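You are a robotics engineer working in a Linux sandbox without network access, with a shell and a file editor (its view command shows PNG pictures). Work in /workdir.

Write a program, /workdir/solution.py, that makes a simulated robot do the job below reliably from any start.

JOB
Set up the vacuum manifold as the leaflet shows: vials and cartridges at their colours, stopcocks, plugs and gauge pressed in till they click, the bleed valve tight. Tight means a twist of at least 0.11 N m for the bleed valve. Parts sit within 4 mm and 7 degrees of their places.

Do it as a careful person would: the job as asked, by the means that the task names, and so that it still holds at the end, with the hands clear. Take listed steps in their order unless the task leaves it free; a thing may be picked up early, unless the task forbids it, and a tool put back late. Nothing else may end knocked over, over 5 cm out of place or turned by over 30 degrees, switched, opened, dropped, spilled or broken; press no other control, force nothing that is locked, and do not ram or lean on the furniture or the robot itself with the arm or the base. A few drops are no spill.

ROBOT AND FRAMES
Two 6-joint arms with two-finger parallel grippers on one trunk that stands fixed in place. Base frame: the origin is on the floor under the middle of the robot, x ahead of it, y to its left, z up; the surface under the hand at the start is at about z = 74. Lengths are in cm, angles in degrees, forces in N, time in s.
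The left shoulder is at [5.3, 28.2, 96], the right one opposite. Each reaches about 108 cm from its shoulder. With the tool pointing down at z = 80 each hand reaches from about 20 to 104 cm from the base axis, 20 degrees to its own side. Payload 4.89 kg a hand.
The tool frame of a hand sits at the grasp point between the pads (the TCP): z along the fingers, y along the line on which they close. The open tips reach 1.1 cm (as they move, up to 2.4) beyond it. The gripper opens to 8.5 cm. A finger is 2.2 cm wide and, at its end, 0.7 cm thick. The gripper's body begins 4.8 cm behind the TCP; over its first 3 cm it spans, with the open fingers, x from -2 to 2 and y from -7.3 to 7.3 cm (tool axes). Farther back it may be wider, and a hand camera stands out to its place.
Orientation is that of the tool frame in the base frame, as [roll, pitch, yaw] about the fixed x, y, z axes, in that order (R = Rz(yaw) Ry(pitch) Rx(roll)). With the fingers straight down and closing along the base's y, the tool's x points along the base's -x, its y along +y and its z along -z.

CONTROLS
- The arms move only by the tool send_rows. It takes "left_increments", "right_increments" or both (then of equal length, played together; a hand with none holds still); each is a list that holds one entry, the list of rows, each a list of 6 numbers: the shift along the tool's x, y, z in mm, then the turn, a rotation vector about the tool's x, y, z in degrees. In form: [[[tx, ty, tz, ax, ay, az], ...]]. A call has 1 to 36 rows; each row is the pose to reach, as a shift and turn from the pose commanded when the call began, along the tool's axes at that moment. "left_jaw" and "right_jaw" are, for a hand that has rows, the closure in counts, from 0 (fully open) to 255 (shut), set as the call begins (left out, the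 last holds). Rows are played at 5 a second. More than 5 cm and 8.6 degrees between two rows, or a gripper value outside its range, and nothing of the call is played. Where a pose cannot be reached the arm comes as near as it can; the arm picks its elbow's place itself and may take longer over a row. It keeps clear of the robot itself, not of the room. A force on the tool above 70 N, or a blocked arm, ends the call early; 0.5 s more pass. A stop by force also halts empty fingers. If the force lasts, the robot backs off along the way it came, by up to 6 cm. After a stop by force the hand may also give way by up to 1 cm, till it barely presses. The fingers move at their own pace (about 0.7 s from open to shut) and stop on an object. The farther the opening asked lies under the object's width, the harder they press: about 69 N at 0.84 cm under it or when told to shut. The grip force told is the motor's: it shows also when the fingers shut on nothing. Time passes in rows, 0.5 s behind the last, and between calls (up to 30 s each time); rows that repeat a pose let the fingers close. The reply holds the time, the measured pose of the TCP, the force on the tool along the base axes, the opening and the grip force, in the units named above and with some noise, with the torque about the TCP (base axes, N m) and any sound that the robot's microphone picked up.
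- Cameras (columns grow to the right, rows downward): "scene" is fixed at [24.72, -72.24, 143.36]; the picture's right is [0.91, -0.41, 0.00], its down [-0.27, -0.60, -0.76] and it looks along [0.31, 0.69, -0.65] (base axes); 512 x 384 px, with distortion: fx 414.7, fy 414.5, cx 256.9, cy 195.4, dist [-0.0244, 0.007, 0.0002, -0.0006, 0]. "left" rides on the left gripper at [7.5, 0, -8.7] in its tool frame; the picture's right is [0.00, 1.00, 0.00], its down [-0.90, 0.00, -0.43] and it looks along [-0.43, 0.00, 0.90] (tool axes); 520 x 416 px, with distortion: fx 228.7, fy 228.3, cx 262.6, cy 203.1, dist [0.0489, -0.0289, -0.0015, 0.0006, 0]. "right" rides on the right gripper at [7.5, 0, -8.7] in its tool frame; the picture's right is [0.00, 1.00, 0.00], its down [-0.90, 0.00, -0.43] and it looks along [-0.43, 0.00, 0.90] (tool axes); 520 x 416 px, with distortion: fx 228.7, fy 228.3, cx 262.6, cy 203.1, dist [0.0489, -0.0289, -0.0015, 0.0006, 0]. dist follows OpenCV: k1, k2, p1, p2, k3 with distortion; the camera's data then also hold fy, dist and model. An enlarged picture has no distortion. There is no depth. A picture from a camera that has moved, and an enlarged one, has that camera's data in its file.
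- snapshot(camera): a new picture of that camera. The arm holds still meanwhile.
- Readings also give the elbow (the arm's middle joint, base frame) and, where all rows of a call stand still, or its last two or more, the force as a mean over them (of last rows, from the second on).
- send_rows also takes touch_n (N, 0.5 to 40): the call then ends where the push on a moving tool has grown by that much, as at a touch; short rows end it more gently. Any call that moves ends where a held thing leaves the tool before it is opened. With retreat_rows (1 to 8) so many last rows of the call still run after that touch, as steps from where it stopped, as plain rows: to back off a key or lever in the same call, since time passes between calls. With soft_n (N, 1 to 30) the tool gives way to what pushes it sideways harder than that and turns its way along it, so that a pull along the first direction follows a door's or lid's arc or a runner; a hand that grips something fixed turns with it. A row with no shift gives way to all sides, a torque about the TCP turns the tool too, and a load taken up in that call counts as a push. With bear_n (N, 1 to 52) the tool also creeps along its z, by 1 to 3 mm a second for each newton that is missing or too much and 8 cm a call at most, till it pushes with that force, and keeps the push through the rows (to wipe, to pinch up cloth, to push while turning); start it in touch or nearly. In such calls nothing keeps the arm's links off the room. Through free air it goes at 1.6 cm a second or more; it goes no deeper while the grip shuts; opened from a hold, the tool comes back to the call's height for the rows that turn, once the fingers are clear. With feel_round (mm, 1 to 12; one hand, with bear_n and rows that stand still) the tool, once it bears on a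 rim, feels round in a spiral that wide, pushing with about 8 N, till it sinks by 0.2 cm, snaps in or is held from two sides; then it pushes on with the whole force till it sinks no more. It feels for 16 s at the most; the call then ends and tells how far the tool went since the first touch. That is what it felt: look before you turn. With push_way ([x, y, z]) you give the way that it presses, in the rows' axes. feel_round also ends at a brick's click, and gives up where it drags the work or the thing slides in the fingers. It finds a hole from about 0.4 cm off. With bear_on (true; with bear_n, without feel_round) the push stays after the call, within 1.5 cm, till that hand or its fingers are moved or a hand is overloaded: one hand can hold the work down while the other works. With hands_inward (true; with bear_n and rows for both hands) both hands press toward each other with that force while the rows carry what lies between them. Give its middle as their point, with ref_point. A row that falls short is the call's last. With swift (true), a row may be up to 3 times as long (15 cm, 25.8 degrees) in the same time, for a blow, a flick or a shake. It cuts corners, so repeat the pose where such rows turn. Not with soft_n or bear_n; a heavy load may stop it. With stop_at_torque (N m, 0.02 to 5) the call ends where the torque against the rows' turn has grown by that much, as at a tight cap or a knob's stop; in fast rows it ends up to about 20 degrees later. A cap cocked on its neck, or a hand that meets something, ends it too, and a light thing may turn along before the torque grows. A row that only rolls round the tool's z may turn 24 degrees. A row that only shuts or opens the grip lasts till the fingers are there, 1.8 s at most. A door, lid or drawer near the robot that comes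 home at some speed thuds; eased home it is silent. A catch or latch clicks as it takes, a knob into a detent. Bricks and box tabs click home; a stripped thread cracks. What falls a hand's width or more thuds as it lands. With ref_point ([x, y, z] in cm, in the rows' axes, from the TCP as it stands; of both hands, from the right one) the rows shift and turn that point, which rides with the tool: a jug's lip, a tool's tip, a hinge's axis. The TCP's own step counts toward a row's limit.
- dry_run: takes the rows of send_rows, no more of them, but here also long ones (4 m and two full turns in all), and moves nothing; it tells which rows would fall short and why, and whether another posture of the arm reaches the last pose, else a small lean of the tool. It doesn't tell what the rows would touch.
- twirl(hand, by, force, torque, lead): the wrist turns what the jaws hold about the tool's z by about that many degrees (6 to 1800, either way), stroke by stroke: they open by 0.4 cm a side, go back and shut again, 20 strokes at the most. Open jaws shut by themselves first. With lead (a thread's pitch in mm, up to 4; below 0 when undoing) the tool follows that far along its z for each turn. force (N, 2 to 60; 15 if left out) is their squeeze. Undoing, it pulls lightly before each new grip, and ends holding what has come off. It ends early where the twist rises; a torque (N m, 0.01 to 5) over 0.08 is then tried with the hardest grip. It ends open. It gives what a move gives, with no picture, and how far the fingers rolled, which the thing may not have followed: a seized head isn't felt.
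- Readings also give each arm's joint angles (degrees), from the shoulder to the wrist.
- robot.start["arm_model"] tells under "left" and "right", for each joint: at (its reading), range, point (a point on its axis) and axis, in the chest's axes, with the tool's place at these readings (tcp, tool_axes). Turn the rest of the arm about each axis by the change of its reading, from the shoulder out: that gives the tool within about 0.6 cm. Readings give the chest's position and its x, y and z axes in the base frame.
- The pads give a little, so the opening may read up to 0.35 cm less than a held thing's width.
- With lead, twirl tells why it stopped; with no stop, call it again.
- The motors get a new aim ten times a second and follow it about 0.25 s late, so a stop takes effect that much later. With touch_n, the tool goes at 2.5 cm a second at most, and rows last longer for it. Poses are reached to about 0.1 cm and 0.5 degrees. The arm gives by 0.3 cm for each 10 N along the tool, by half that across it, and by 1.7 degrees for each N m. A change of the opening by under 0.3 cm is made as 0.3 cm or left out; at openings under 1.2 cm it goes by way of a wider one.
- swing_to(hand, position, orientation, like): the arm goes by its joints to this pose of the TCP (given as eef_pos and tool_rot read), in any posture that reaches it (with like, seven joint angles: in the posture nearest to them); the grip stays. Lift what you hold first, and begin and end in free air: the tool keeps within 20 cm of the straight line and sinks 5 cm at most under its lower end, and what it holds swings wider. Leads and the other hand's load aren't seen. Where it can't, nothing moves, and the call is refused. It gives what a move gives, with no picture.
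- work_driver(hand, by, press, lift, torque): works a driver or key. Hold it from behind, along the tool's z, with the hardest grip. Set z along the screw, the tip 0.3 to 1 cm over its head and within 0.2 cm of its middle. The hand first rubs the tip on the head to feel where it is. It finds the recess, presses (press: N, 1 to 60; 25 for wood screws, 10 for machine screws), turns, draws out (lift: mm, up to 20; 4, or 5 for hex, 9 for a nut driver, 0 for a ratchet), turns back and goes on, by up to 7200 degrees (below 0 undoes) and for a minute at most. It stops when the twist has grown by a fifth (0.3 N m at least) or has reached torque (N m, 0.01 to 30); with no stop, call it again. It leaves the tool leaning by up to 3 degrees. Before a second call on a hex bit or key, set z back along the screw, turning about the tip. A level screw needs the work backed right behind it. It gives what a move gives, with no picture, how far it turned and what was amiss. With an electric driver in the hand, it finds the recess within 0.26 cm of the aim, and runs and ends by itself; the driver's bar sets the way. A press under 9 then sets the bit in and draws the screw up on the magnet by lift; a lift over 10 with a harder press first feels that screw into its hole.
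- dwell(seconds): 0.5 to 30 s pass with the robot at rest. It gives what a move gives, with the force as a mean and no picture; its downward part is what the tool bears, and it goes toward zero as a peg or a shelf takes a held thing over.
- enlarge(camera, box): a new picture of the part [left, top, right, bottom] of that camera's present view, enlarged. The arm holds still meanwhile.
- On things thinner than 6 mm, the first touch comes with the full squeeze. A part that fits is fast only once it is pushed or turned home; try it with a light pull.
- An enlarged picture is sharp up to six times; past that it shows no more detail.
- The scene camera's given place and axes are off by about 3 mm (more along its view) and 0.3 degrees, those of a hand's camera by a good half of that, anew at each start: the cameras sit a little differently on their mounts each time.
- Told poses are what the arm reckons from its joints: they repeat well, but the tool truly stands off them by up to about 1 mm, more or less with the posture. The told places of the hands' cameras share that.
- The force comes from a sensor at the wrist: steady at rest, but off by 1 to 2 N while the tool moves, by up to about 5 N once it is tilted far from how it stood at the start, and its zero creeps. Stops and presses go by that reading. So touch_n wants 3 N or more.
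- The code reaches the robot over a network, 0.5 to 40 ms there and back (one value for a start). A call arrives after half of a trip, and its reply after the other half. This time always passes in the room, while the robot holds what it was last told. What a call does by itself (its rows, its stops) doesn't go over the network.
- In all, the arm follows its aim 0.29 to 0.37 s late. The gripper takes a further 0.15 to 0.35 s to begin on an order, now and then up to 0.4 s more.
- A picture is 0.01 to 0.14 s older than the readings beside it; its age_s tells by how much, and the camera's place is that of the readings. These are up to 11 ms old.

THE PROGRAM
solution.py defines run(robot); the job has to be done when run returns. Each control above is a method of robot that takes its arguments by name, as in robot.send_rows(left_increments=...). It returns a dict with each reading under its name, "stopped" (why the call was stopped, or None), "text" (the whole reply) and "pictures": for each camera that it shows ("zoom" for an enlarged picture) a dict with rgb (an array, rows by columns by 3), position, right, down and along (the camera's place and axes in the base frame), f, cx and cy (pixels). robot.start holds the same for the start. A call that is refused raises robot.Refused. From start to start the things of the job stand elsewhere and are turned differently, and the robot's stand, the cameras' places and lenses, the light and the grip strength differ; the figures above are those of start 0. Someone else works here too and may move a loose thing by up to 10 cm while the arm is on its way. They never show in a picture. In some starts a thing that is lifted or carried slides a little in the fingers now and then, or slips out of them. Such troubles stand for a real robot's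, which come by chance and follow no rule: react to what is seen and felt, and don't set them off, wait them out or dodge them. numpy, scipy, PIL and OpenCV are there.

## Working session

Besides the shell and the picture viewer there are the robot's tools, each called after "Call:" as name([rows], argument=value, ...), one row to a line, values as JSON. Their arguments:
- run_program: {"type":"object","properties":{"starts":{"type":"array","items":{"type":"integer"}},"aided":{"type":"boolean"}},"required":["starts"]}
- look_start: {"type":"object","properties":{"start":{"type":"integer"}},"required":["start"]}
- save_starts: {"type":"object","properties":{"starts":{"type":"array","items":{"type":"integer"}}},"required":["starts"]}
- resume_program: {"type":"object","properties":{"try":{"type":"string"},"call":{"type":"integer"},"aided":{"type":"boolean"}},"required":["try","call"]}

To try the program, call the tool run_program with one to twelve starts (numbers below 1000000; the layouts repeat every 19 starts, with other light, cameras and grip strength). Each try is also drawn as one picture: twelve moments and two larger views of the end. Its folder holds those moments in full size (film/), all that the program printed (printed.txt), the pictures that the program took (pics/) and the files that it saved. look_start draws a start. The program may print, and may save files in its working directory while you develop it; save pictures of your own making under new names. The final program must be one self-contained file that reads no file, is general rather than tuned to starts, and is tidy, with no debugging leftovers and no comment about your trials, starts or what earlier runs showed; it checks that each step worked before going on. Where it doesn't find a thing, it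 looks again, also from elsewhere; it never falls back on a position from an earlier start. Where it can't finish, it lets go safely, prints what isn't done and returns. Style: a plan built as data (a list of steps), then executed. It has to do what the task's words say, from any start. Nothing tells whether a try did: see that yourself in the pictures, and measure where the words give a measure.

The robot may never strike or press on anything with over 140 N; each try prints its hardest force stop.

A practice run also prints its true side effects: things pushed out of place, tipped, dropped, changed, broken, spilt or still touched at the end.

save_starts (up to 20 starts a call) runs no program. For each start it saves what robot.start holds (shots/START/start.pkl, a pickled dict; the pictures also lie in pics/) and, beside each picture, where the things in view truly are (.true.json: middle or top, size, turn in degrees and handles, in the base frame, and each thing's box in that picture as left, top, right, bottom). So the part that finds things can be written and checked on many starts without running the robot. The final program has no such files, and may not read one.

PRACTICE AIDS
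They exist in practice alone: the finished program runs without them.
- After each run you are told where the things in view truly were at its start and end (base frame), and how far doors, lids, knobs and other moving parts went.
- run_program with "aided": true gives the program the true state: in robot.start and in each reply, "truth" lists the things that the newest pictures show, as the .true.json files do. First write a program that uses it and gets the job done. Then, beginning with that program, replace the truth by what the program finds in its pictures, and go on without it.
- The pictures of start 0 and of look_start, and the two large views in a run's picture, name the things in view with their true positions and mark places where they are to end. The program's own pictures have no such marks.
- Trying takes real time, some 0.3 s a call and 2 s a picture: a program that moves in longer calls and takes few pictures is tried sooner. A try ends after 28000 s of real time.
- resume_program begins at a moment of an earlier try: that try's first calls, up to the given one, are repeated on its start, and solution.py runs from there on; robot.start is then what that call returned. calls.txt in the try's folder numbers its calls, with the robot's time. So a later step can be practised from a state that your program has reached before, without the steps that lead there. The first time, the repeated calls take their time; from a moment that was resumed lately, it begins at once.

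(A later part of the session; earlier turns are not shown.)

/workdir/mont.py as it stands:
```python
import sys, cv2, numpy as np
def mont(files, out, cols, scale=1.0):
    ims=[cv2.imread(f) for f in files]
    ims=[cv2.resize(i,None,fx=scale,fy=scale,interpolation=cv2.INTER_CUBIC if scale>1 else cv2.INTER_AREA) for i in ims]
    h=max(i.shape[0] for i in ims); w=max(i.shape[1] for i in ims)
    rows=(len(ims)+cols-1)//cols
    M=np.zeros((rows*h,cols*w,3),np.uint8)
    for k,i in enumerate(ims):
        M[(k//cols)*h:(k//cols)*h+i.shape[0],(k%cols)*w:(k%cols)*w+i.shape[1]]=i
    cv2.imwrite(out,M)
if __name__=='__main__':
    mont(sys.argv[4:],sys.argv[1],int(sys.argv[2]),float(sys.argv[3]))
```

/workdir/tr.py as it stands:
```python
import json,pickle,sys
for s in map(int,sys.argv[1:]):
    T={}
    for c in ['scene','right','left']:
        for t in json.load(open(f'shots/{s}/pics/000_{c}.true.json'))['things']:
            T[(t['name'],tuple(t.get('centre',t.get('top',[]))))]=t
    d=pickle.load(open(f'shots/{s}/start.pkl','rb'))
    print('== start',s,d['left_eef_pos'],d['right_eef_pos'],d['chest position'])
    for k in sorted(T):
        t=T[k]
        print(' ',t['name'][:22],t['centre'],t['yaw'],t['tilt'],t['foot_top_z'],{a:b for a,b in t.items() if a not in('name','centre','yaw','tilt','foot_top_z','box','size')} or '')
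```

```bash
cd /workdir; python3 tr.py 4 5 6 7 8 9 10 11 12 13 14 15 16 17 18 | grep -v "banded vial" | awk '{$1=$1};1' | sed 's/-banded cartridge*/-cart/; s/blanking //; s/luer //' | cut -c1-90 | paste -sd'|' | sed 's/|==/\n==/g; s/ \[7[0-9.]*, [78][0-9.]*\]//g'
cat > solution.py <<'E'
import numpy as np, cv2
from scipy.spatial.transform import Rotation as Rot
def run(robot):
    print(robot.start.get('truth'))
    r=robot.enlarge(camera='scene',box=[245,0,430,200])
    print(r['text'], {k:v for k,v in r['pictures']['zoom'].items() if k!='rgb'}, r['pictures']['zoom']['rgb'].shape)
    for box in ([270,10,350,80],[330,30,420,110],[250,60,340,150],[310,90,400,190]):
        r=robot.enlarge(camera='scene',box=box)
        print(r['pictures']['zoom']['rgb'].shape)
    r=robot.snapshot(camera='right')
    print(r.keys(), r['text'])
    print([m for m in dir(robot) if not m.startswith('_')])
E
```

```text
== start 4 [58.79, 23.97, 108.29] [60.56, -30.34, 102.2] [0.0, -0.0, 95.98]|plug [46.2, -36.8, 74.7] 56.0 90|plug [48.8, -28.9, 74.7] 171.0 90|blue-cart [79.8, 18.4, 77.7] 137.0 0|green-cart [80.7, 28.0, 77.7] 107.0 0|stopcock [57.3, -34.1, 74.6] 177.0 90|stopcock [64.6, -46.2, 74.6] 179.0 90|stopcock [66.6, -52.5, 74.6] -58.0 90|stopcock [68.8, -57.1, 74.6] -93.0 90|manifold lid [52.4, -12.9, 76.2] 89.0 0|red-cart [88.3, 21.0, 77.7] 111.0 0|vial carrier [48.1, 23.2, 78.3] -87.0 0|yellow-cart [81.6, 13.2, 77.7] 34.0 0
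== start 5 [64.46, 42.31, 104.31] [53.24, -17.53, 106.86] [0.01, 0.02, 96.01]|plug [46.3, -34.3, 74.7] 160.0 90|plug [50.5, -26.8, 74.7] -32.0 90|blue-cart [61.1, 27.5, 77.7] -177.0 0|green-cart [78.0, 42.9, 77.7] -151.0 0|stopcock [52.4, -31.9, 74.6] 175.0 79|stopcock [53.6, -36.3, 74.9] 125.0 92|stopcock [55.8, -17.9, 74.6] 59.0 90|stopcock [61.6, -34.1, 74.6] -9.0 90|manifold lid [46.6, -6.8, 76.2] -101.0 0|red-cart [73.2, 35.6, 77.7] -22.0 0|vial carrier [45.7, 40.3, 78.3] -103.0 0|yellow-cart [72.1, 14.6, 77.7] 14.0 0
== start 6 [60.79, 19.15, 112.51] [55.47, -26.53, 107.26] [-0.01, 0.01, 96.0]|plug [50.0, -40.2, 74.7] -27.0 90|plug [51.0, -29.1, 74.7] 60.0 90|blue-cart [74.0, 18.7, 77.7] -97.0 0|green-cart [73.5, 28.3, 77.7] -91.0 0|stopcock [44.3, -25.7, 74.6] 174.0 90|stopcock [53.5, -38.9, 74.6] -29.0 90|stopcock [56.9, -45.5, 77.2] -92.0 0|stopcock [57.1, -41.1, 77.2] -92.0 0|manifold lid [47.2, -7.8, 76.2] -89.0 0|red-cart [81.0, 10.6, 77.7] 135.0 0|vial carrier [44.6, 24.4, 78.3] -90.0 0|yellow-cart [69.2, -0.1, 77.7] -88.0 0
== start 7 [70.14, 24.96, 102.33] [51.3, -22.61, 102.86] [-0.0, 0.01, 96.02]|plug [50.6, -24.0, 74.7] -60.0 90|plug [56.3, -32.3, 74.7] -169.0 90|blue-cart [72.7, 12.4, 77.7] -43.0 0|green-cart [83.7, 40.9, 77.7] 107.0 0|stopcock [54.5, -43.9, 74.6] -148.0 90|stopcock [59.2, -31.4, 75.1] -131.0 105|stopcock [65.6, -23.1, 74.6] -93.0 90|stopcock [66.8, -45.3, 74.6] 50.0 90|manifold lid [52.9, -8.3, 76.2] -74.0 0|red-cart [87.6, 27.5, 77.7] -122.0 0|vial carrier [49.7, 25.7, 78.3] -90.0 0|yellow-cart [78.9, 15.3, 77.7] -136.0 0
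== start 8 [65.16, 34.34, 106.07] [54.11, -14.59, 111.03] [-0.02, 0.02, 95.99]|plug [52.6, -12.3, 74.7] -19.0 90|plug [53.9, -18.0, 74.7] -91.0 90|blue-cart [76.8, 27.8, 78.5] -90.0 0|green-cart [77.4, 45.1, 77.7] -171.0 0|stopcock [63.0, -23.1, 74.6] 49.0 90|stopcock [63.1, -18.5, 74.6] -137.0 90|stopcock [65.9, -41.8, 77.2] 157.0 3|stopcock [68.1, -34.7, 77.2] -97.0 0|manifold lid [58.1, 3.7, 76.2] 78.0 0|red-cart [89.1, 33.9, 77.7] -177.0 0|vial carrier [55.1, 30.6, 78.3] -92.0 0|yellow-cart [82.0, 12.3, 77.7] 82.0 0
== start 9 [61.79, 23.42, 103.41] [65.12, -30.87, 106.92] [-0.01, -0.01, 95.99]|plug [34.0, -29.0, 74.7] -123.0 90|plug [36.0, -35.3, 74.7] -129.0 90|blue-cart [72.1, 12.8, 77.7] -108.0 0|green-cart [66.8, 42.2, 77.7] -84.0 0|stopcock [42.7, -45.8, 74.6] -179.0 90|stopcock [47.3, -29.3, 74.6] -171.0 90|stopcock [49.1, -33.5, 75.1] -133.0 104|stopcock [51.5, -38.2, 77.2] -90.0 0|manifold lid [43.3, -7.8, 76.2] 94.0 0|red-cart [68.7, 16.9, 77.7] -104.0 0|vial carrier [39.5, 28.6, 78.3] -93.0 0|yellow-cart [64.8, 5.2, 77.7] 30.0 0
== start 10 [62.9, 26.5, 112.77] [57.85, -25.44, 111.69] [-0.0, -0.0, 96.01]|plug [35.3, -39.6, 74.7] 96.0 90|plug [42.4, -40.6, 74.7] 112.0 90|blue-cart [65.5, 12.8, 77.7] 31.0 0|green-cart [68.8, 20.5, 77.7] -32.0 0|stopcock [51.5, -38.2, 77.2] -90.0 0|stopcock [53.9, -23.9, 74.6] -114.0 90|stopcock [54.9, -36.3, 74.8] -32.0 92|stopcock [58.8, -46.3, 74.6] -153.0 90|manifold lid [42.1, -5.9, 76.2] 80.0 0|red-cart [61.9, 28.3, 78.5] -90.0 0|vial carrier [40.6, 29.8, 78.3] -91.0 0|yellow-cart [67.4, 3.8, 77.7] -145.0 0
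== start 11 [65.36, 30.63, 107.76] [51.92, -21.14, 104.94] [0.01, 0.0, 95.99]|plug [46.9, -39.7, 74.7] -179.0 90|plug [52.6, -20.6, 74.7] 36.0 90|blue-cart [70.6, 15.0, 77.7] -27.0 0|green-cart [77.0, 35.7, 77.7] 41.0 0|stopcock [53.9, -41.7, 74.6] 174.0 90|stopcock [61.5, -33.8, 77.2] -90.0 0|stopcock [61.5, -29.4, 77.2] -90.0 0|stopcock [71.8, -53.9, 74.6] -18.0 90|manifold lid [52.8, -1.7, 76.2] -88.0 0|red-cart [70.0, 31.3, 78.5] -95.0 0|vial carrier [48.3, 25.9, 78.3] 91.0 0|yellow-cart [77.2, 0.8, 77.7] 93.0 0
== start 12 [56.93, 26.44, 111.95] [51.87, -21.21, 112.5] [0.0, -0.01, 95.99]|plug [54.6, -36.7, 76.4] -91.0 0|plug [57.9, -25.7, 74.7] 153.0 90|blue-cart [86.7, 11.2, 77.7] -136.0 0|green-cart [86.2, 39.8, 77.7] 67.0 0|stopcock [61.5, -31.5, 74.6] 35.0 90|stopcock [62.1, -41.8, 74.6] -135.0 90|stopcock [68.0, -22.6, 74.9] -104.0 90|stopcock [71.1, -49.8, 74.6] 46.0 90|manifold lid [55.8, -10.0, 76.2] -89.0 0|red-cart [90.5, 27.4, 77.7] -102.0 0|vial carrier [56.5, 40.3, 78.3] 87.0 0|yellow-cart [69.3, 17.1, 74.9] -80.0 88
== start 13 [59.36, 38.24, 112.39] [55.91, -4.97, 107.67] [-0.02, 0.01, 96.01]|plug [44.7, -30.4, 74.7] -144.0 90|plug [50.4, -10.0, 74.7] -87.0 90|blue-cart [65.9, 35.2, 78.5] -90.0 0|green-cart [84.6, 36.9, 77.7] 176.0 0|stopcock [46.1, -34.9, 74.6] -91.0 90|stopcock [54.1, -23.0, 75.1] -138.0 102|stopcock [56.5, -28.2, 77.2] -90.0 0|stopcock [63.2, -17.6, 74.6] -87.0 90|manifold lid [47.9, 7.8, 76.2] 84.0 0|red-cart [79.2, 37.1, 77.7] 109.0 0|vial carrier [45.6, 36.8, 78.3] -90.0 0|yellow-cart [74.9, 10.8, 77.7] 162.0 0
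== start 14 [60.79, 41.68, 112.47] [54.85, -11.66, 112.69] [-0.0, -0.01, 96.0]|plug [38.6, -25.0, 76.4] -88.0 0|plug [42.9, -13.9, 74.7] 64.0 90|blue-cart [70.8, 33.2, 77.7] 103.0 0|green-cart [56.1, 50.1, 77.7] 31.0 0|stopcock [35.9, -36.9, 74.6] 56.0 90|stopcock [46.6, -28.7, 74.6] 102.0 90|stopcock [56.1, -24.6, 74.6] -2.0 90|stopcock [58.4, -16.3, 74.6] -8.0 90|manifold lid [41.8, 7.4, 76.2] 69.0 0|red-cart [65.8, 37.0, 74.9] 101.0 88|vial carrier [39.0, 36.1, 78.3] -89.0 0|yellow-cart [67.2, 28.6, 74.9] 99.0 88
== start 15 [58.23, 17.0, 111.12] [66.08, -38.57, 107.98] [-0.01, -0.0, 96.0]|plug [37.3, -28.4, 74.7] 29.0 90|plug [44.3, -27.7, 74.7] 176.0 90|blue-cart [59.2, 19.4, 78.5] -87.0 0|green-cart [65.4, 28.5, 77.7] -98.0 0|stopcock [42.0, -56.0, 74.6] -86.0 90|stopcock [51.5, -38.8, 77.2] -90.0 0|stopcock [54.1, -29.2, 74.6] 45.0 90|stopcock [56.1, -43.3, 74.6] 146.0 90|manifold lid [40.8, -8.9, 76.2] -83.0 0|red-cart [69.8, 19.9, 77.7] -48.0 0|vial carrier [39.6, 18.7, 78.3] -84.0 0|yellow-cart [63.8, 3.6, 77.7] -102.0 0
== start 16 [50.71, 23.94, 112.32] [67.28, -27.01, 105.07] [0.0, -0.01, 96.01]|plug [35.5, -36.1, 74.7] -79.0 90|plug [38.6, -21.6, 74.7] 91.0 90|blue-cart [75.2, 16.3, 77.7] 128.0 0|green-cart [63.1, 45.6, 77.7] -30.0 0|stopcock [42.7, -41.8, 74.6] 53.0 90|stopcock [46.2, -24.4, 74.6] 104.0 90|stopcock [49.1, -18.2, 74.6] 180.0 90|stopcock [55.4, -37.8, 74.6] 132.0 92|manifold lid [42.7, -1.7, 76.3] -67.0 1|red-cart [56.2, 26.0, 77.7] 33.0 0|vial carrier [38.5, 28.8, 78.3] -95.0 0|yellow-cart [63.7, 12.4, 77.7] 77.0 0
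== start 17 [67.88, 37.82, 108.23] [57.83, -15.33, 112.41] [-0.0, -0.01, 95.99]|plug [49.9, -24.5, 76.4] -92.0 0|plug [53.4, -10.9, 74.7] 160.0 90|blue-cart [66.9, 36.7, 77.7] 169.0 0|green-cart [68.5, 55.0, 77.7] 113.0 0|stopcock [54.4, -37.3, 74.6] 24.0 90|stopcock [56.5, -19.8, 74.6] -78.0 90|stopcock [57.6, -24.8, 74.6] -174.0 90|stopcock [64.1, -27.4, 77.2] -96.0 0|manifold lid [52.7, 6.1, 76.2] 98.0 0|red-cart [78.6, 28.3, 77.7] -170.0 0|vial carrier [48.3, 41.6, 78.3] 94.0 0|yellow-cart [66.6, 25.7, 77.7] -144.0 0
== start 18 [51.68, 21.85, 106.82] [51.4, -22.47, 108.88] [-0.01, -0.03, 95.99]|plug [41.1, -32.8, 74.7] -90.0 90|plug [52.8, -34.9, 74.7] -5.0 90|blue-cart [65.0, 9.9, 75.6] 7.0 70|green-cart [68.6, 32.9, 74.9] 88.0 88|stopcock [41.9, -44.9, 74.6] -152.0 90|stopcock [49.8, -47.8, 74.6] 95.0 90|stopcock [58.8, -58.5, 74.6] 166.0 90|stopcock [60.3, -35.2, 74.6] 121.0 92|manifold lid [46.2, -10.5, 76.2] -102.0 0|red-cart [74.0, 27.3, 77.7] 119.0 0|vial carrier [43.8, 20.3, 78.3] -89.0 0|yellow-cart [71.4, 3.2, 77.7] -139.0 0
```

Call:
run_program(starts=[3], aided=true)

```text
start 3: the program ran to its end; ended at 0 s after 6 calls; force stops 0; side effects: none; picture: runs/002_start3/film.png
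truly, at the start (base frame, cm): vial carrier middle [44.6, 39.6, 78.3], turned -97.0 degrees; manifold lid middle [46.4, 7.2, 76.2], turned -90.0 degrees; red-banded vial middle [55.3, 33.8, 78.2], turned -92.0 degrees; red-banded cartridge middle [73.8, 40.8, 77.7], turned 91.0 degrees; yellow-banded vial middle [55.6, 42.6, 78.2], turned -92.0 degrees; yellow-banded cartridge middle [71.3, 19.6, 77.7], turned -39.0 degrees; green-banded vial middle [55.2, 29.4, 78.2], turned -92.0 degrees; green-banded cartridge middle [61.4, 53.1, 77.7], turned 155.0 degrees; blue-banded vial middle [55.4, 38.2, 78.2], turned -92.0 degrees; blue-banded cartridge middle [63.3, 24.4, 77.7], turned 51.0 degrees; luer stopcock middle [69.7, -12.3, 74.6], turned -72.0 degrees; luer stopcock middle [54.5, -21.7, 77.2], turned -80.0 degrees; luer stopcock middle [62.0, -17.3, 74.6], turned -57.0 degrees; luer stopcock middle [64.2, -28.0, 74.6], turned -38.0 degrees; blanking plug middle [43.8, -10.8, 74.7], turned 108.0 degrees; blanking plug middle [40.3, -27.2, 74.7], turned -3.0 degrees
truly, at the end (base frame, cm): vial carrier middle [44.6, 39.6, 78.3], turned -97.0 degrees; manifold lid middle [46.4, 7.2, 76.2], turned -90.0 degrees; red-banded vial middle [55.3, 33.8, 78.2], turned -92.0 degrees; red-banded cartridge middle [73.8, 40.8, 77.7], turned 91.0 degrees; yellow-banded vial middle [55.6, 42.6, 78.2], turned -92.0 degrees; yellow-banded cartridge middle [71.3, 19.6, 77.7], turned -39.0 degrees; green-banded vial middle [55.2, 29.4, 78.2], turned -92.0 degrees; green-banded cartridge middle [61.4, 53.1, 77.7], turned 155.0 degrees; blue-banded vial middle [55.4, 38.2, 78.2], turned -92.0 degrees; blue-banded cartridge middle [63.3, 24.4, 77.7], turned 51.0 degrees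; luer stopcock middle [69.7, -12.3, 74.6], turned -72.0 degrees; luer stopcock middle [54.5, -21.7, 77.2], turned -80.0 degrees; luer stopcock middle [62.0, -17.3, 74.6], turned -57.0 degrees; luer stopcock middle [64.2, -28.0, 74.6], turned -38.0 degrees; blanking plug middle [43.8, -10.8, 74.7], turned 108.0 degrees; blanking plug middle [40.3, -27.2, 74.7], turned -3.0 degrees
 lid', 'centre': [46.4, 7.2, 76.2], 'size': [25.0, 7.8, 4.3], 'yaw': -90.0, 'tilt': 0, 'foot_top_z': [74.0, 78.3]}, {'name': 'red-banded vial', 'centre': [55.3, 33.8, 78.2], 'size': [1.8, 1.8, 7.4], 'yaw': -92.0, 'tilt': 0, 'foot_top_z': [74.5, 81.9]}, {'name': 'red-banded cartridge', 'centre': [73.8, 40.8, 77.7], 'size': [2.0, 2.0, 7.3], 'yaw': 91.0, 'tilt': 0, 'foot_top_z': [74.0, 81.3]}, {'name': 'yellow-banded vial', 'centre': [55.6, 42.6, 78.2], 'size': [1.8, 1.8, 7.4], 'yaw': -92.0, 'tilt': 0, 'foot_top_z': [74.5, 81.9]}, {'name': 'yellow-banded cartridge', 'centre': [71.3, 19.6, 77.7], 'size': [2.0, 2.0, 7.3], 'yaw': -39.0, 'tilt': 0, 'foot_top_z': [74.0, 81.3]}, {'name': 'green-banded vial', 'centre': [55.2, 29.4, 78.2], 'size': [1.8, 1.8, 7.4], 'yaw': -92.0, 'tilt': 0, 'foot_top_z': [74.5, 81.9]}, {'name': 'green-banded cartridge', 'centre': [61.4, 53.1, 77.7], 'size': [2.0, 2.0, 7.3], 'yaw': 155.0, 'tilt': 0, 'foot_top_z': [74.0, 81.3]}, {'name': 'blue-banded vial', 'centre': [55.4, 38.2, 78.2], 'size': [1.8, 1.8, 7.4], 'yaw': -92.0, 'tilt': 0, 'foot_top_z': [74.5, 81.9]}, {'name': 'blue-banded cartridge', 'centre': [63.3, 24.4, 77.7], 'size': [2.0, 2.0, 7.3], 'yaw': 51.0, 'tilt': 0, 'foot_top_z': [74.0, 81.3]}, {'name': 'luer stopcock', 'centre': [69.7, -12.3, 74.6], 'size': [1.3, 1.9, 4.7], 'yaw': -72.0, 'tilt': 90, 'foot_top_z': [73.7, 75.5]}, {'name': 'luer stopcock', 'centre': [54.5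, -21.7, 77.2], 'size': [1.3, 1.9, 4.7], 'yaw': -80.0, 'tilt': 0, 'foot_top_z': [74.9, 79.6]}, {'name': 'luer stopcock', 'centre': [62.0, -17.3, 74.6], 'size': [1.3, 1.9, 4.7], 'yaw': -57.0, 'tilt': 90, 'foot_top_z': [73.7, 75.5]}, {'name': 'luer stopcock', 'centre': [64.2, -28.0, 74.6], 'size': [1.3, 1.9, 4.7], 'yaw': -38.0, 'tilt': 90, 'foot_top_z': [73.7, 75.5]}, {'name': 'blanking plug', 'centre': [43.8, -10.8, 74.7], 'size': [1.4, 1.4, 3.2], 'yaw': 108.0, 'tilt': 90, 'foot_top_z': [74.0, 75.4]}, {'name': 'blanking plug', 'centre': [40.3, -27.2, 74.7], 'size': [1.4, 1.4, 3.2], 'yaw': -3.0, 'tilt': 90, 'foot_top_z': [74.0, 75.4]}]
1.90 times; it has an f, cx and cy of its own {'position': array([ 21.56, -66.06, 146.37]), 'right': array([ 0.8609, -0.5088,  0.    ]), 'down': array([-0.3421, -0.5788, -0.7402]), 'along': array([ 0.3766,  0.6373, -0.6723]), 'f': 881.5, 'cx': 101.0, 'cy': 375.1, 'age_s': 0.099} (384, 512, 3)
(384, 512, 3)
(384, 512, 3)
(384, 512, 3)
(384, 512, 3)
dict_keys(['stopped', 'text', 'taken', 'truth', 'pictures']) taken
['Refused', 'start']
```

```bash
cd /workdir; ls -R runs/002_start3 | head -50; cat runs/002_start3/calls.txt; python3 mont.py v/a.png 2 1.8 runs/002_start3/pics/00[2345]_zoom.png
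```

```text
runs/002_start3:
calls.txt
film
film.png
pics
printed.txt
solution.py

runs/002_start3/film:
00_0s.png
01_0s.png
02_0s.png
03_0s.png
04_0s.png
05_0s.png
06_0s.png
07_0s.png
08_0s.png
09_0s.png
10_0s.png
11_0s.png

runs/002_start3/pics:
000_left.json
000_left.png
000_right.json
000_right.png
000_scene.json
000_scene.png
001_zoom.json
001_zoom.png
002_zoom.json
002_zoom.png
003_zoom.json
003_zoom.png
004_zoom.json
004_zoom.png
005_zoom.json
005_zoom.png
006_right.json
006_right.png
1 0.0 s enlarge
2 0.1 s enlarge
3 0.1 s enlarge
4 0.1 s enlarge
5 0.1 s enlarge
6 0.1 s snapshot
```

View /workdir/v/a.png

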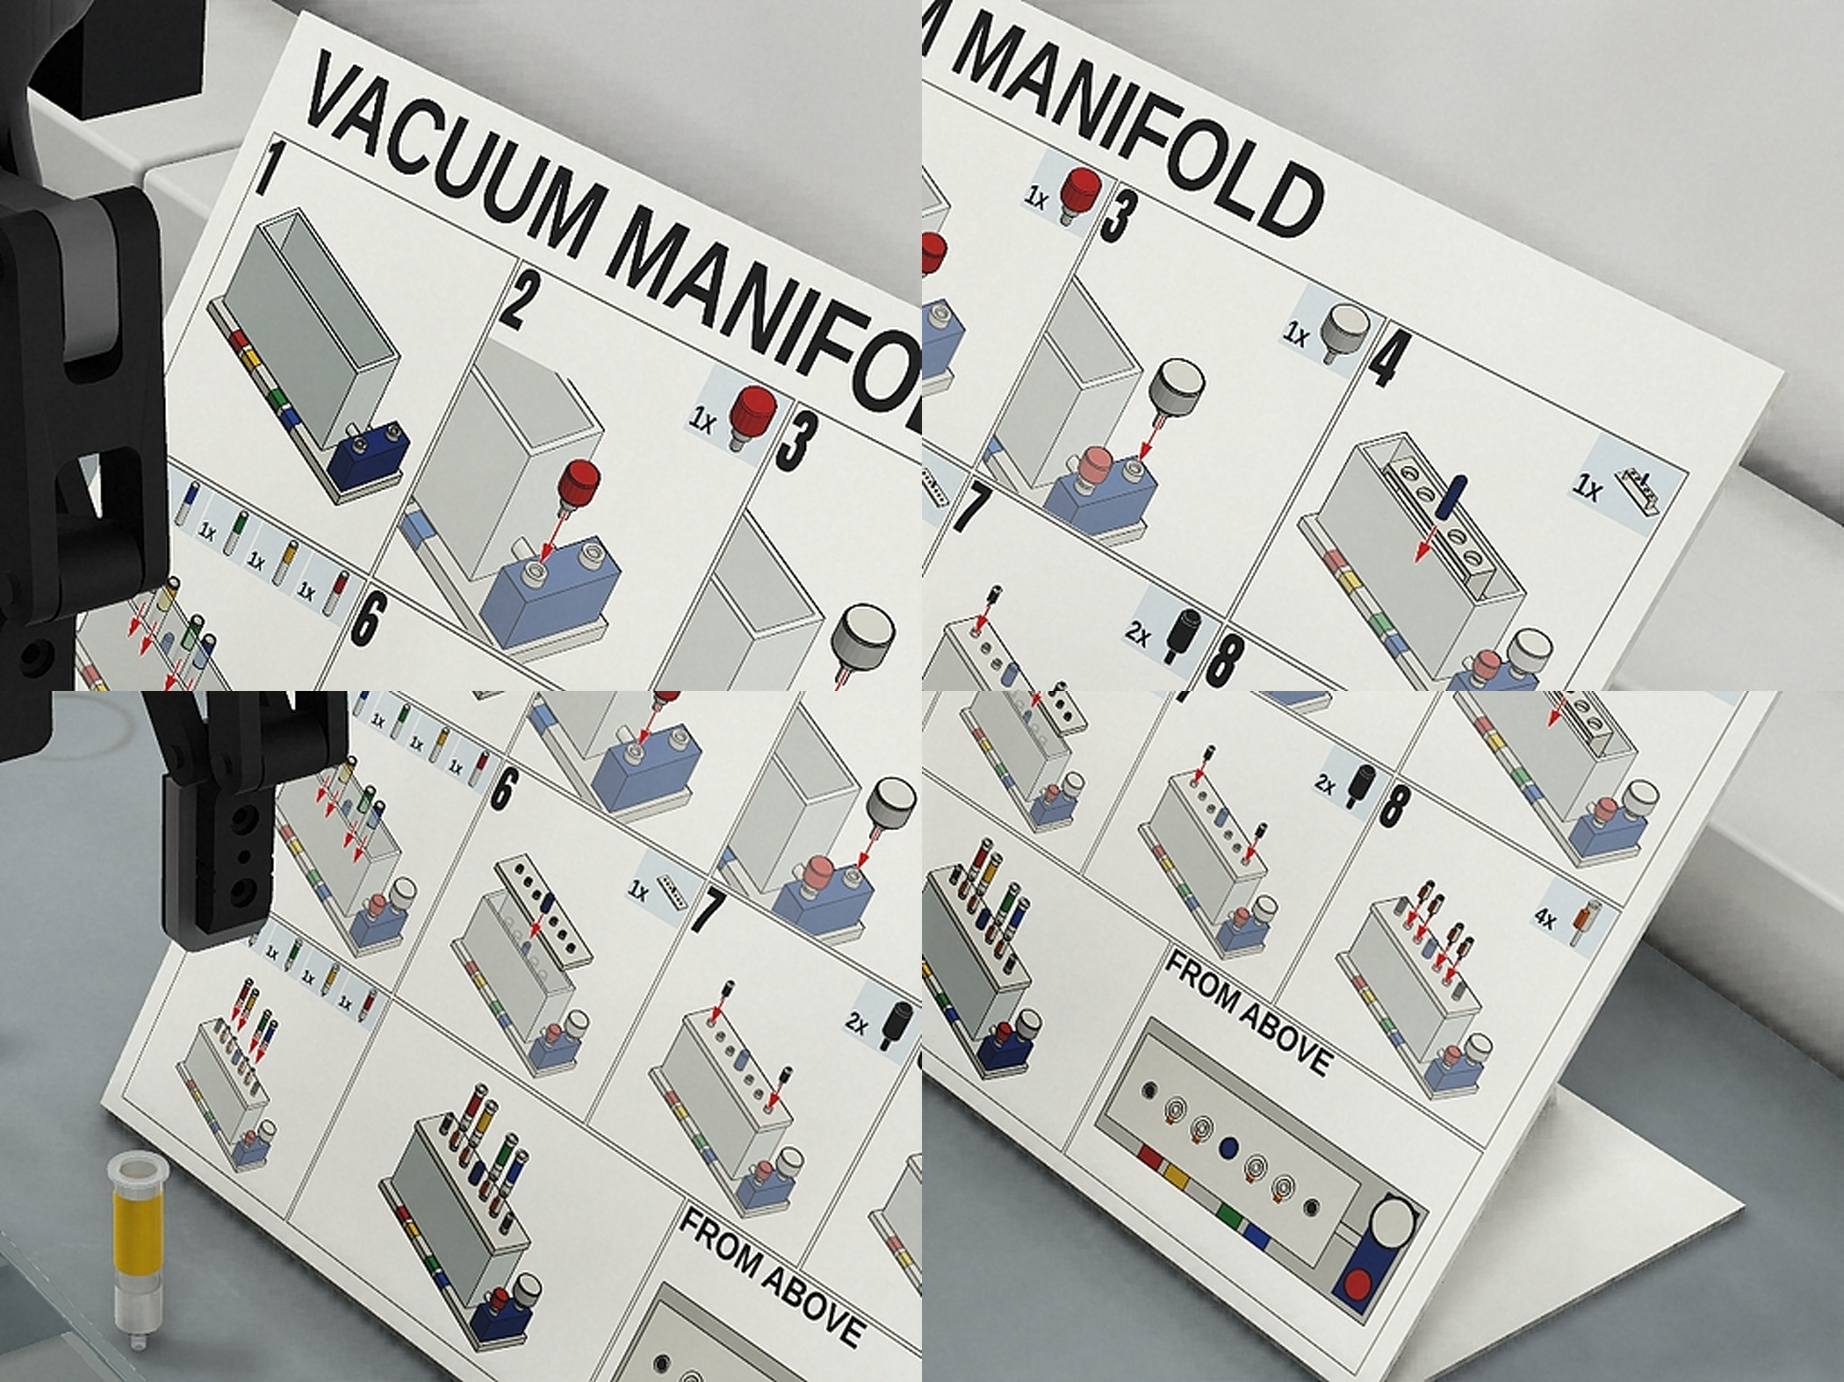

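```bash
cd /workdir
cat > explib.py <<'E'
import numpy as np, cv2, json
from scipy.spatial.transform import Rotation as Rot
CAM_P=np.array([7.5,0,-8.7]); CAM_A=np.radians(25.46)
def unit(v): v=np.asarray(v,float); return v/np.linalg.norm(v)
def Rz(a): return Rot.from_euler('z',a,degrees=True).as_matrix()
def Ry(a): return Rot.from_euler('y',a,degrees=True).as_matrix()
DOWN=np.diag([-1.,1,-1])
def toolR(yaw=0,tilt=0):
    "tilt>0: fingers point away from the camera side (camera underneath); tilt<0 camera on top"
    return Rz(yaw)@Ry(-tilt)@DOWN
class Arm:
    def __init__(s,robot,name):
        s.robot=robot; s.name=name; s.read(robot.start)
    def read(s,r):
        n=s.name
        if n+'_eef_pos' in r:
            s.p=np.array(r[n+'_eef_pos']); s.R=Rot.from_euler('xyz',r[n+'_tool_rot'],degrees=True).as_matrix()
            s.gap=r[n+'_finger_gap']; s.f=np.array(r[n+'_ft_force']); s.q=r[n+'_joint angles']; s.last=r
        return r
    def rows(s,way,step=4.0,turn=8.0):
        out=[]; p0,R0=s.p,s.R
        for p,R in way:
            p=np.asarray(p,float); R=R0 if R is None else R
            rv=Rot.from_matrix(R0.T@R).as_rotvec()
            n=max(1,int(np.ceil(max(np.linalg.norm(p-p0)/step,np.degrees(np.linalg.norm(rv))/turn))))
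            for i in range(1,n+1):
                pi=p0+(p-p0)*i/n; Ri=R0@Rot.from_rotvec(rv*i/n).as_matrix()
                out.append((pi,Ri))
            p0,R0=p,R
        return out
    def send(s,poses,jaw=None,**kw):
        r=None
        while poses:
            part,poses=poses[:36],poses[36:]
            rows=[[float(x) for x in np.r_[10*s.R.T@(p-s.p),Rot.from_matrix(s.R.T@R).as_rotvec(degrees=True)]] for p,R in part]
            a={s.name+'_increments':[rows]}
            if jaw is not None: a[s.name+'_jaw']=int(jaw)
            r=s.read(s.robot.send_rows(**a,**kw))
            if r['stopped']: print('STOP',r['stopped']); break
        return r
    def go(s,p,R=None,jaw=None,step=4.0,hold=1,**kw):
        ps=s.rows([(p,R)],step)
        return s.send(ps+[ps[-1]]*hold,jaw,**kw)
    def jaw(s,c,n=1):
        return s.send([(s.p,s.R)]*n,c)
    def look(s,target,dist,yaw=0,view=25.46,jaw=None):
        "view: angle of the optical axis from the vertical"
        R=toolR(yaw,view-25.46); ax=R@np.array([-np.sin(CAM_A),0,np.cos(CAM_A)])
        p=np.asarray(target,float)-ax*dist-R@CAM_P
        r=s.go(p,R,jaw); 
        if np.linalg.norm(s.p-p)>0.3: print('short',s.p,p)
        return r
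    def snap(s): return s.robot.snapshot(camera=s.name)
    def zoom(s,k,u=262,v=203):
        w,h=260/k,208/k
        return s.robot.enlarge(camera=s.name,box=[int(u-w),int(v-h),int(u+w),int(v+h)])
E
cat > exp.py <<'E'
def run(robot):
    L,R=Arm(robot,'left'),Arm(robot,'right')
    r=R.look([62,-25,74],30,0,10)
    print(r.keys(), r['text'], r['pictures'].keys())
    def show(r):
        print([t for t in r['truth'] if not any(k in t['name'] for k in ('vial','cartr','stopc','plug','lid'))])
    show(R.snap())
    # block, valve, gauge
    for tgt,d,yaw,view,k in [([59,-16,78],20,0,0,2.5),([59,-16,78],22,90,50,2),([59,-16,78],22,0,55,2),([72,-28,76],20,0,10,2),([72,-28,76],22,30,55,2),
          ([50,-17.7,74.6],17,0,0,4),([49.5,-36,74.6],17,0,0,3),([49.5,-36,74.6],20,0,55,3),([51.7,-25.7,74.7],17,0,0,5),([56,-30,76],22,90,55,1.5)]:
        R.go(R.p*[1,1,0]+[0,0,100])
        R.look(tgt,d,yaw,view)
        show(R.snap()); r=R.zoom(k); show(r)
        print(r['pictures']['zoom']['rgb'].shape, r['text'])
E
cat explib.py exp.py > solution.py
```

```text
(no output)
```

Call:
run_program(starts=[0], aided=true)

```text
start 0: the program ran to its end; ended at 43 s after 42 calls; force stops 0; side effects: none; picture: runs/003_start0/film.png
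truly, at the start (base frame, cm): vial carrier middle [47.1, 28.4, 78.3], turned -94.0 degrees; manifold lid middle [46.4, -0.1, 76.2], turned -86.0 degrees; red-banded vial middle [56.4, 26.8, 78.2], turned -98.0 degrees; red-banded cartridge middle [80.9, 25.8, 77.7], turned -78.0 degrees; yellow-banded vial middle [57.6, 35.6, 78.2], turned -98.0 degrees; yellow-banded cartridge middle [74.8, 15.8, 77.7], turned -132.0 degrees; green-banded vial middle [55.7, 22.5, 78.2], turned -98.0 degrees; green-banded cartridge middle [59.8, 39.3, 74.9], turned 66.0 degrees; blue-banded vial middle [57.0, 31.2, 78.2], turned -98.0 degrees; blue-banded cartridge middle [84.8, 21.1, 77.7], turned -39.0 degrees; luer stopcock middle [50.0, -17.7, 74.6], turned -66.0 degrees; luer stopcock middle [62.3, -30.3, 74.6], turned -152.0 degrees; luer stopcock middle [50.6, -34.5, 74.6], turned 19.0 degrees; luer stopcock middle [48.3, -38.0, 74.6], turned -12.0 degrees; blanking plug middle [41.4, -17.7, 74.7], turned -129.0 degrees; blanking plug middle [51.7, -25.7, 74.7], turned 87.0 degrees
truly, at the end (base frame, cm): vial carrier middle [47.1, 28.4, 78.3], turned -94.0 degrees; manifold lid middle [46.4, -0.1, 76.2], turned -86.0 degrees; red-banded vial middle [56.4, 26.8, 78.2], turned -98.0 degrees; red-banded cartridge middle [80.9, 25.8, 77.7], turned -78.0 degrees; yellow-banded vial middle [57.6, 35.6, 78.2], turned -98.0 degrees; yellow-banded cartridge middle [74.8, 15.8, 77.7], turned -132.0 degrees; green-banded vial middle [55.7, 22.5, 78.2], turned -98.0 degrees; green-banded cartridge middle [59.8, 39.3, 74.9], turned 66.0 degrees; blue-banded vial middle [57.0, 31.2, 78.2], turned -98.0 degrees; blue-banded cartridge middle [84.8, 21.1, 77.7], turned -39.0 degrees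; luer stopcock middle [50.0, -17.7, 74.6], turned -66.0 degrees; luer stopcock middle [62.3, -30.3, 74.6], turned -152.0 degrees; luer stopcock middle [50.6, -34.5, 74.6], turned 19.0 degrees; luer stopcock middle [48.3, -38.0, 74.6], turned -12.0 degrees; blanking plug middle [41.4, -17.7, 74.7], turned -129.0 degrees; blanking plug middle [51.7, -25.7, 74.7], turned 87.0 degrees
dict_keys(['stopped', 'text', 'clock', 'left_eef_pos', 'left_tool_rot', 'left_ft_force', 'left_wrist_torque', 'left_finger_gap', 'left_grasp_force', 'left_joint angles', 'left_elbow', 'right_eef_pos', 'right_tool_rot', 'right_ft_force', 'right_wrist_torque', 'right_finger_gap', 'right_grasp_force', 'right_joint angles', 'right_elbow', "right joints allow a turn about the tool's z of", 'chest position', 'chest axes', 'truth', 'pictures']) clock: 1.6
left_eef_pos: [59.9, 25.89, 106.69]
left_tool_rot: [-180.0, 0.0, 180.0]
left_ft_force: [-0.3, 0.1, -0.2]
left_wrist_torque: [-0.02, -0.04, 0.0]
left_finger_gap: 8.53
left_grasp_force: 0.2
left_joint angles: [2.8, 8.2, 0.0, 92.3, 100.6, 90.0, 2.9]
left_elbow: [11.97, 41.01, 138.09]
right_eef_pos: [61.69, -25.02, 93.15]
right_tool_rot: [-180.0, -15.5, -179.9]
right_ft_force: [0.1, 0.1, -0.1]
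right_wrist_torque: [-0.03, 0.01, 0.02]
right_finger_gap: 8.53
right_grasp_force: 0.1
right_joint angles: [3.3, 24.3, 0.0, 89.2, 98.0, 89.1, 3.1]
right_elbow: [23.4, -40.29, 134.7]
right joints allow a turn about the tool's z of: [170.0, -170.0]
chest position: [-0.02, -0.01, 95.99]
chest axes: [[1.0, 0.0001, 0.0001], [-0.0001, 1.0, 0.0], [-0.0001, 0.0, 1.0]] dict_keys([])
[]
[]
[]
(417, 520, 3) 2.51 times; it has an f, cx and cy of its own
[]
[]
(417, 520, 3) 2.02 times; it has an f, cx and cy of its own
[]
[]
(417, 520, 3) 2.02 times; it has an f, cx and cy of its own
[]
[]
(417, 520, 3) 2.02 times; it has an f, cx and cy of its own
[]
[]
(417, 520, 3) 2.02 times; it has an f, cx and cy of its own
[]
[]
(417, 520, 3) 4.01 times; it has an f, cx and cy of its own
[]
[]
(417, 520, 3) 3.01 times; it has an f, cx and cy of its own
short [ 44.21 -36.04  82.69] [ 43.93141717 -36.          82.20015985]
[]
[]
(417, 520, 3) 3.01 times; it has an f, cx and cy of its own
[]
[]
(417, 520, 3) 5.01 times; it has an f, cx and cy of its own
[]
[]
(417, 520, 3) 1.52 times; it has an f, cx and cy of its own
```

```bash
cd /workdir; ls runs/003_start0/pics/*.png | xargs -n1 basename | tr '\n' ' '; f=(runs/003_start0/pics/*_zoom.png); python3 mont.py v/a.png 3 1.2 ${f[@]:0:9}; cat ${f[0]%.png}.json
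```

```text
000_left.png 000_right.png 000_scene.png 002_right.png 005_right.png 006_zoom.png 010_right.png 011_zoom.png 015_right.png 016_zoom.png 020_right.png 021_zoom.png 024_right.png 025_zoom.png 029_right.png 030_zoom.png 034_right.png 035_zoom.png 038_right.png 039_zoom.png 043_right.png 044_zoom.png 048_right.png 049_zoom.png {"position": [58.83, -15.95, 97.94], "right": [-0.0029, 1.0, 0.0008], "down": [1.0, 0.0029, 0.0027], "along": [0.0027, 0.0008, -1.0], "f": 573.8, "cx": 261.6, "cy": 209.7, "age_s": 0.038}
```

View /workdir/v/a.png

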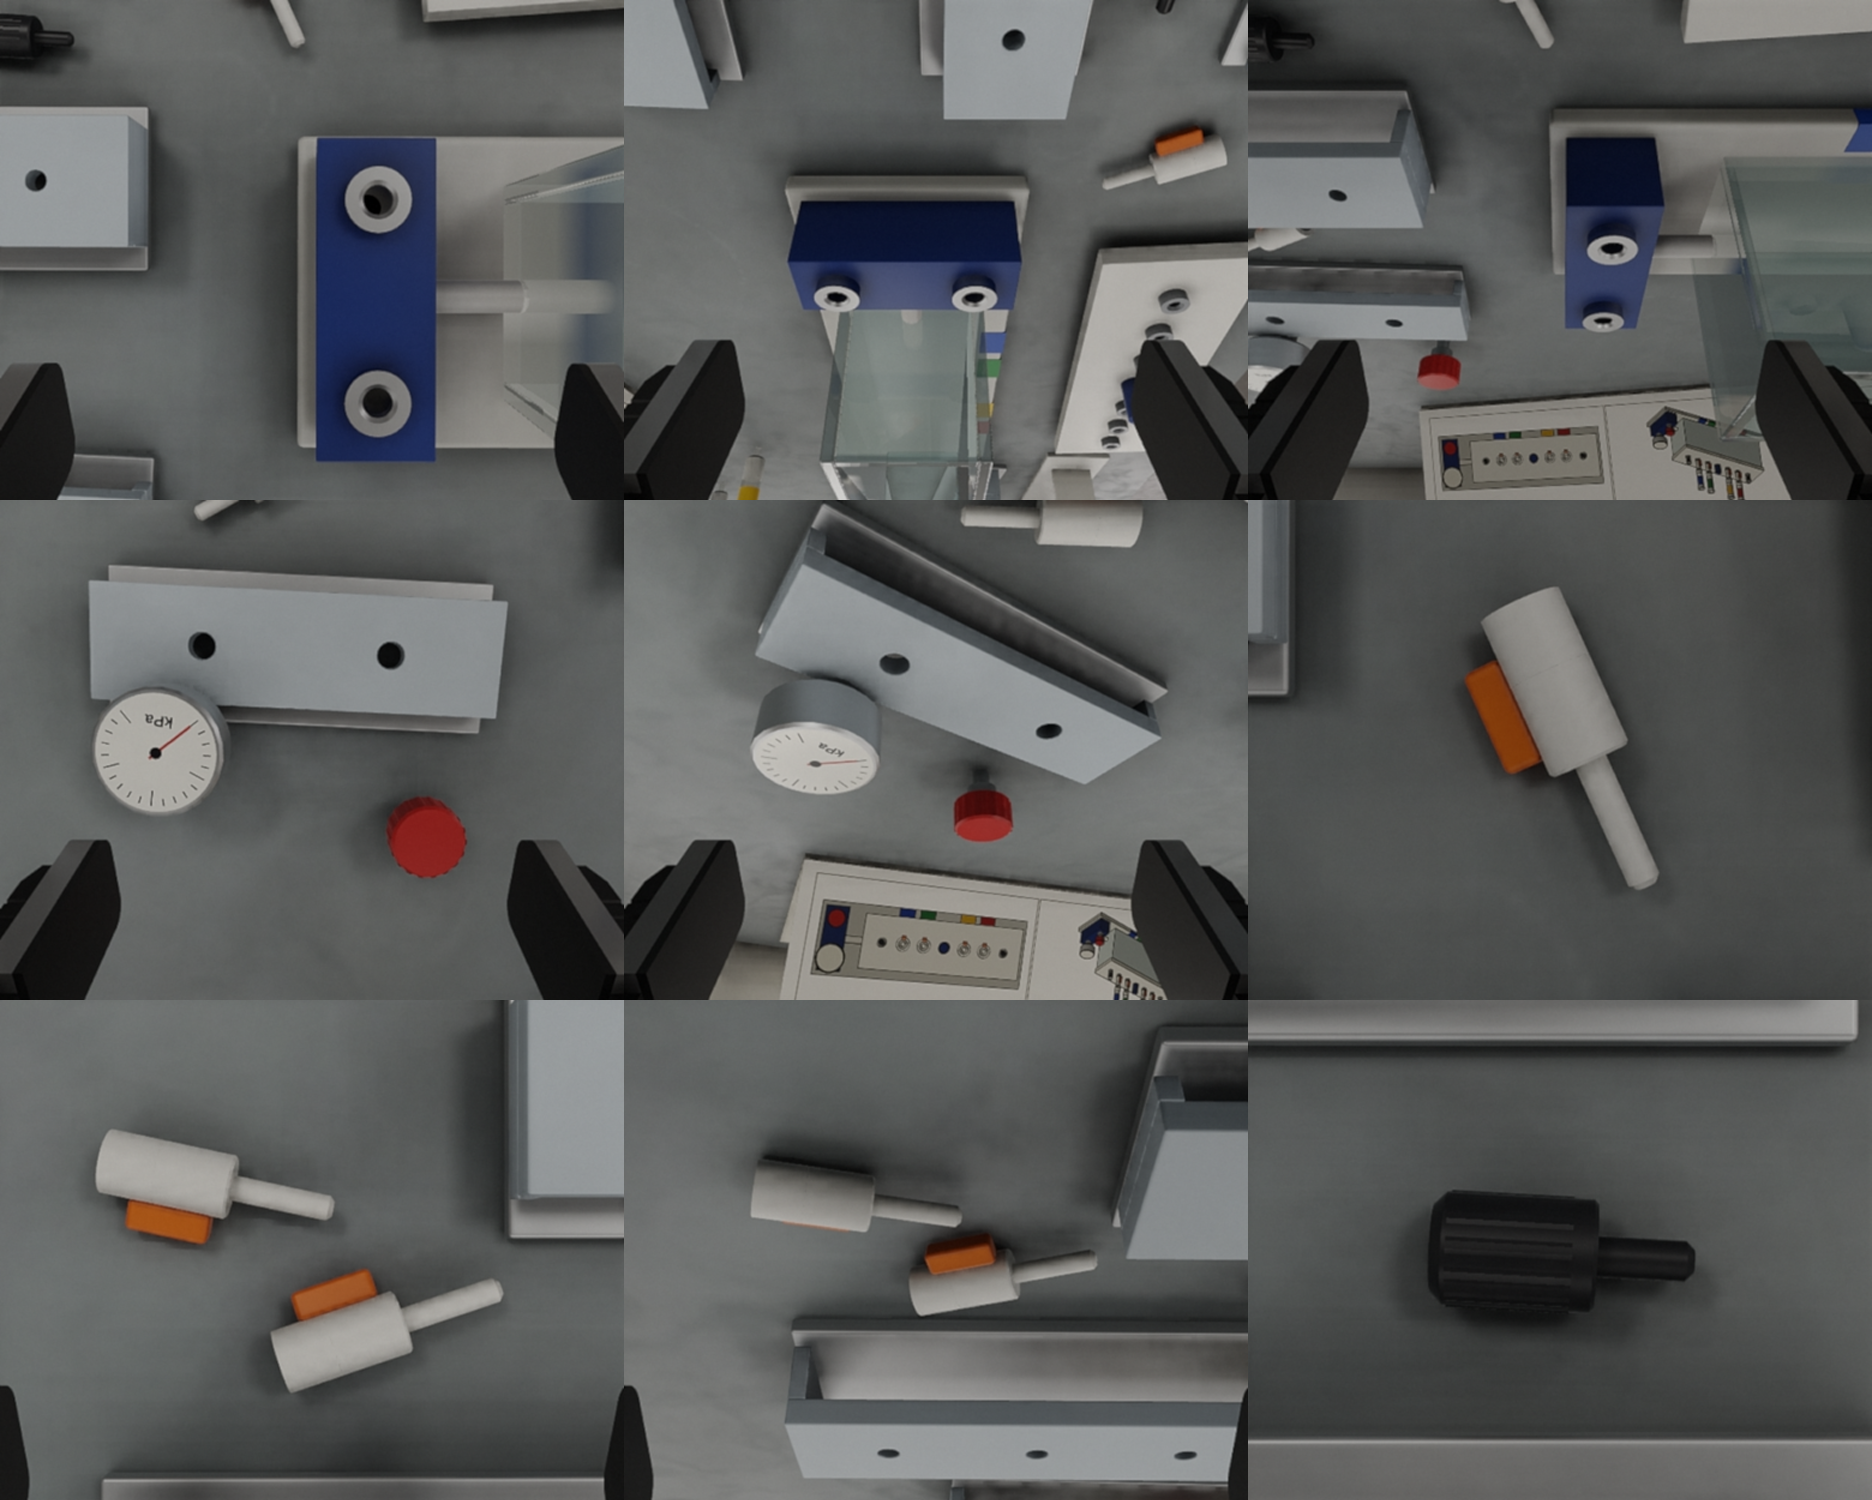

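```bash
cd /workdir; cat > exp.py <<'E'
def run(robot):
    L,R=Arm(robot,'left'),Arm(robot,'right')
    R.go([55,-45,105])
    for tgt,d,yaw,view,k in [([59,0,80],30,0,0,1.7),([59,0,78],26,0,60,1.6),([59,10,80],22,-90,50,2),([46.4,0,75],28,0,0,1.9),([46.4,-7,75],20,0,65,2.2),([46.4,9,75],20,-90,65,3),
          ([47,28.4,77],28,0,0,2),([47,28.4,78],26,0,65,2),([47,33,78],24,-90,55,2.2),([56.7,29,78],24,0,45,2),([59.8,39.3,75],20,0,0,3),([80.9,25.8,77.7],22,-45,65,4),([80.9,25.8,81],18,-45,15,6)]:
        L.go(L.p*[1,1,0]+[0,0,100])
        Rt=toolR(yaw,view-25.46); ax=Rt@np.array([-np.sin(CAM_A),0,np.cos(CAM_A)])
        p=np.asarray(tgt,float)-ax*d-Rt@CAM_P
        L.go(p*[1,1,0]+[0,0,100],Rt)
        L.look(tgt,d,yaw,view)
        L.zoom(k)
E
cat explib.py exp.py > solution.py
```

```text
(no output)
```

Call:
run_program(starts=[0])

```text
start 0: the program ran to its end; ended at 76 s after 53 calls; force stops 0; side effects: none; picture: runs/004_start0/film.png
truly, at the start (base frame, cm): vial carrier middle [47.1, 28.4, 78.3], turned -94.0 degrees; manifold lid middle [46.4, -0.1, 76.2], turned -86.0 degrees; red-banded vial middle [56.4, 26.8, 78.2], turned -98.0 degrees; red-banded cartridge middle [80.9, 25.8, 77.7], turned -78.0 degrees; yellow-banded vial middle [57.6, 35.6, 78.2], turned -98.0 degrees; yellow-banded cartridge middle [74.8, 15.8, 77.7], turned -132.0 degrees; green-banded vial middle [55.7, 22.5, 78.2], turned -98.0 degrees; green-banded cartridge middle [59.8, 39.3, 74.9], turned 66.0 degrees; blue-banded vial middle [57.0, 31.2, 78.2], turned -98.0 degrees; blue-banded cartridge middle [84.8, 21.1, 77.7], turned -39.0 degrees; luer stopcock middle [50.0, -17.7, 74.6], turned -66.0 degrees; luer stopcock middle [62.3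, -30.3, 74.6], turned -152.0 degrees; luer stopcock middle [50.6, -34.5, 74.6], turned 19.0 degrees; luer stopcock middle [48.3, -38.0, 74.6], turned -12.0 degrees; blanking plug middle [41.4, -17.7, 74.7], turned -129.0 degrees; blanking plug middle [51.7, -25.7, 74.7], turned 87.0 degrees
truly, at the end (base frame, cm): vial carrier middle [47.1, 28.5, 78.3], turned -93.0 degrees; manifold lid middle [46.4, -0.1, 76.2], turned -86.0 degrees; red-banded vial middle [56.4, 26.8, 78.2], turned -98.0 degrees; red-banded cartridge middle [80.9, 25.8, 77.7], turned -78.0 degrees; yellow-banded vial middle [57.6, 35.6, 78.2], turned -98.0 degrees; yellow-banded cartridge middle [74.8, 15.8, 77.7], turned -132.0 degrees; green-banded vial middle [55.7, 22.5, 78.2], turned -98.0 degrees; green-banded cartridge middle [59.8, 39.3, 74.9], turned 66.0 degrees; blue-banded vial middle [57.0, 31.2, 78.2], turned -98.0 degrees; blue-banded cartridge middle [84.8, 21.1, 77.7], turned -39.0 degrees; luer stopcock middle [50.0, -17.7, 74.6], turned -66.0 degrees; luer stopcock middle [62.3, -30.3, 74.6], turned -152.0 degrees; luer stopcock middle [50.6, -34.5, 74.6], turned 19.0 degrees; luer stopcock middle [48.3, -38.0, 74.6], turned -12.0 degrees; blanking plug middle [41.4, -17.7, 74.7], turned -129.0 degrees; blanking plug middle [51.7, -25.7, 74.7], turned 87.0 degrees
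short [34.78 28.47 98.31] [34.75841582 28.4        87.05343165]
```

```bash
cd /workdir; f=(runs/004_start0/pics/*_zoom.png); echo ${f[@]##*/}; python3 mont.py v/a.png 3 1.2 ${f[@]:0:6} ${f[@]:6:1} ${f[@]:8:5}
```

```text
006_zoom.png 011_zoom.png 016_zoom.png 021_zoom.png 026_zoom.png 031_zoom.png 036_zoom.png 041_zoom.png 046_zoom.png 051_zoom.png 056_zoom.png 061_zoom.png 066_zoom.png
```

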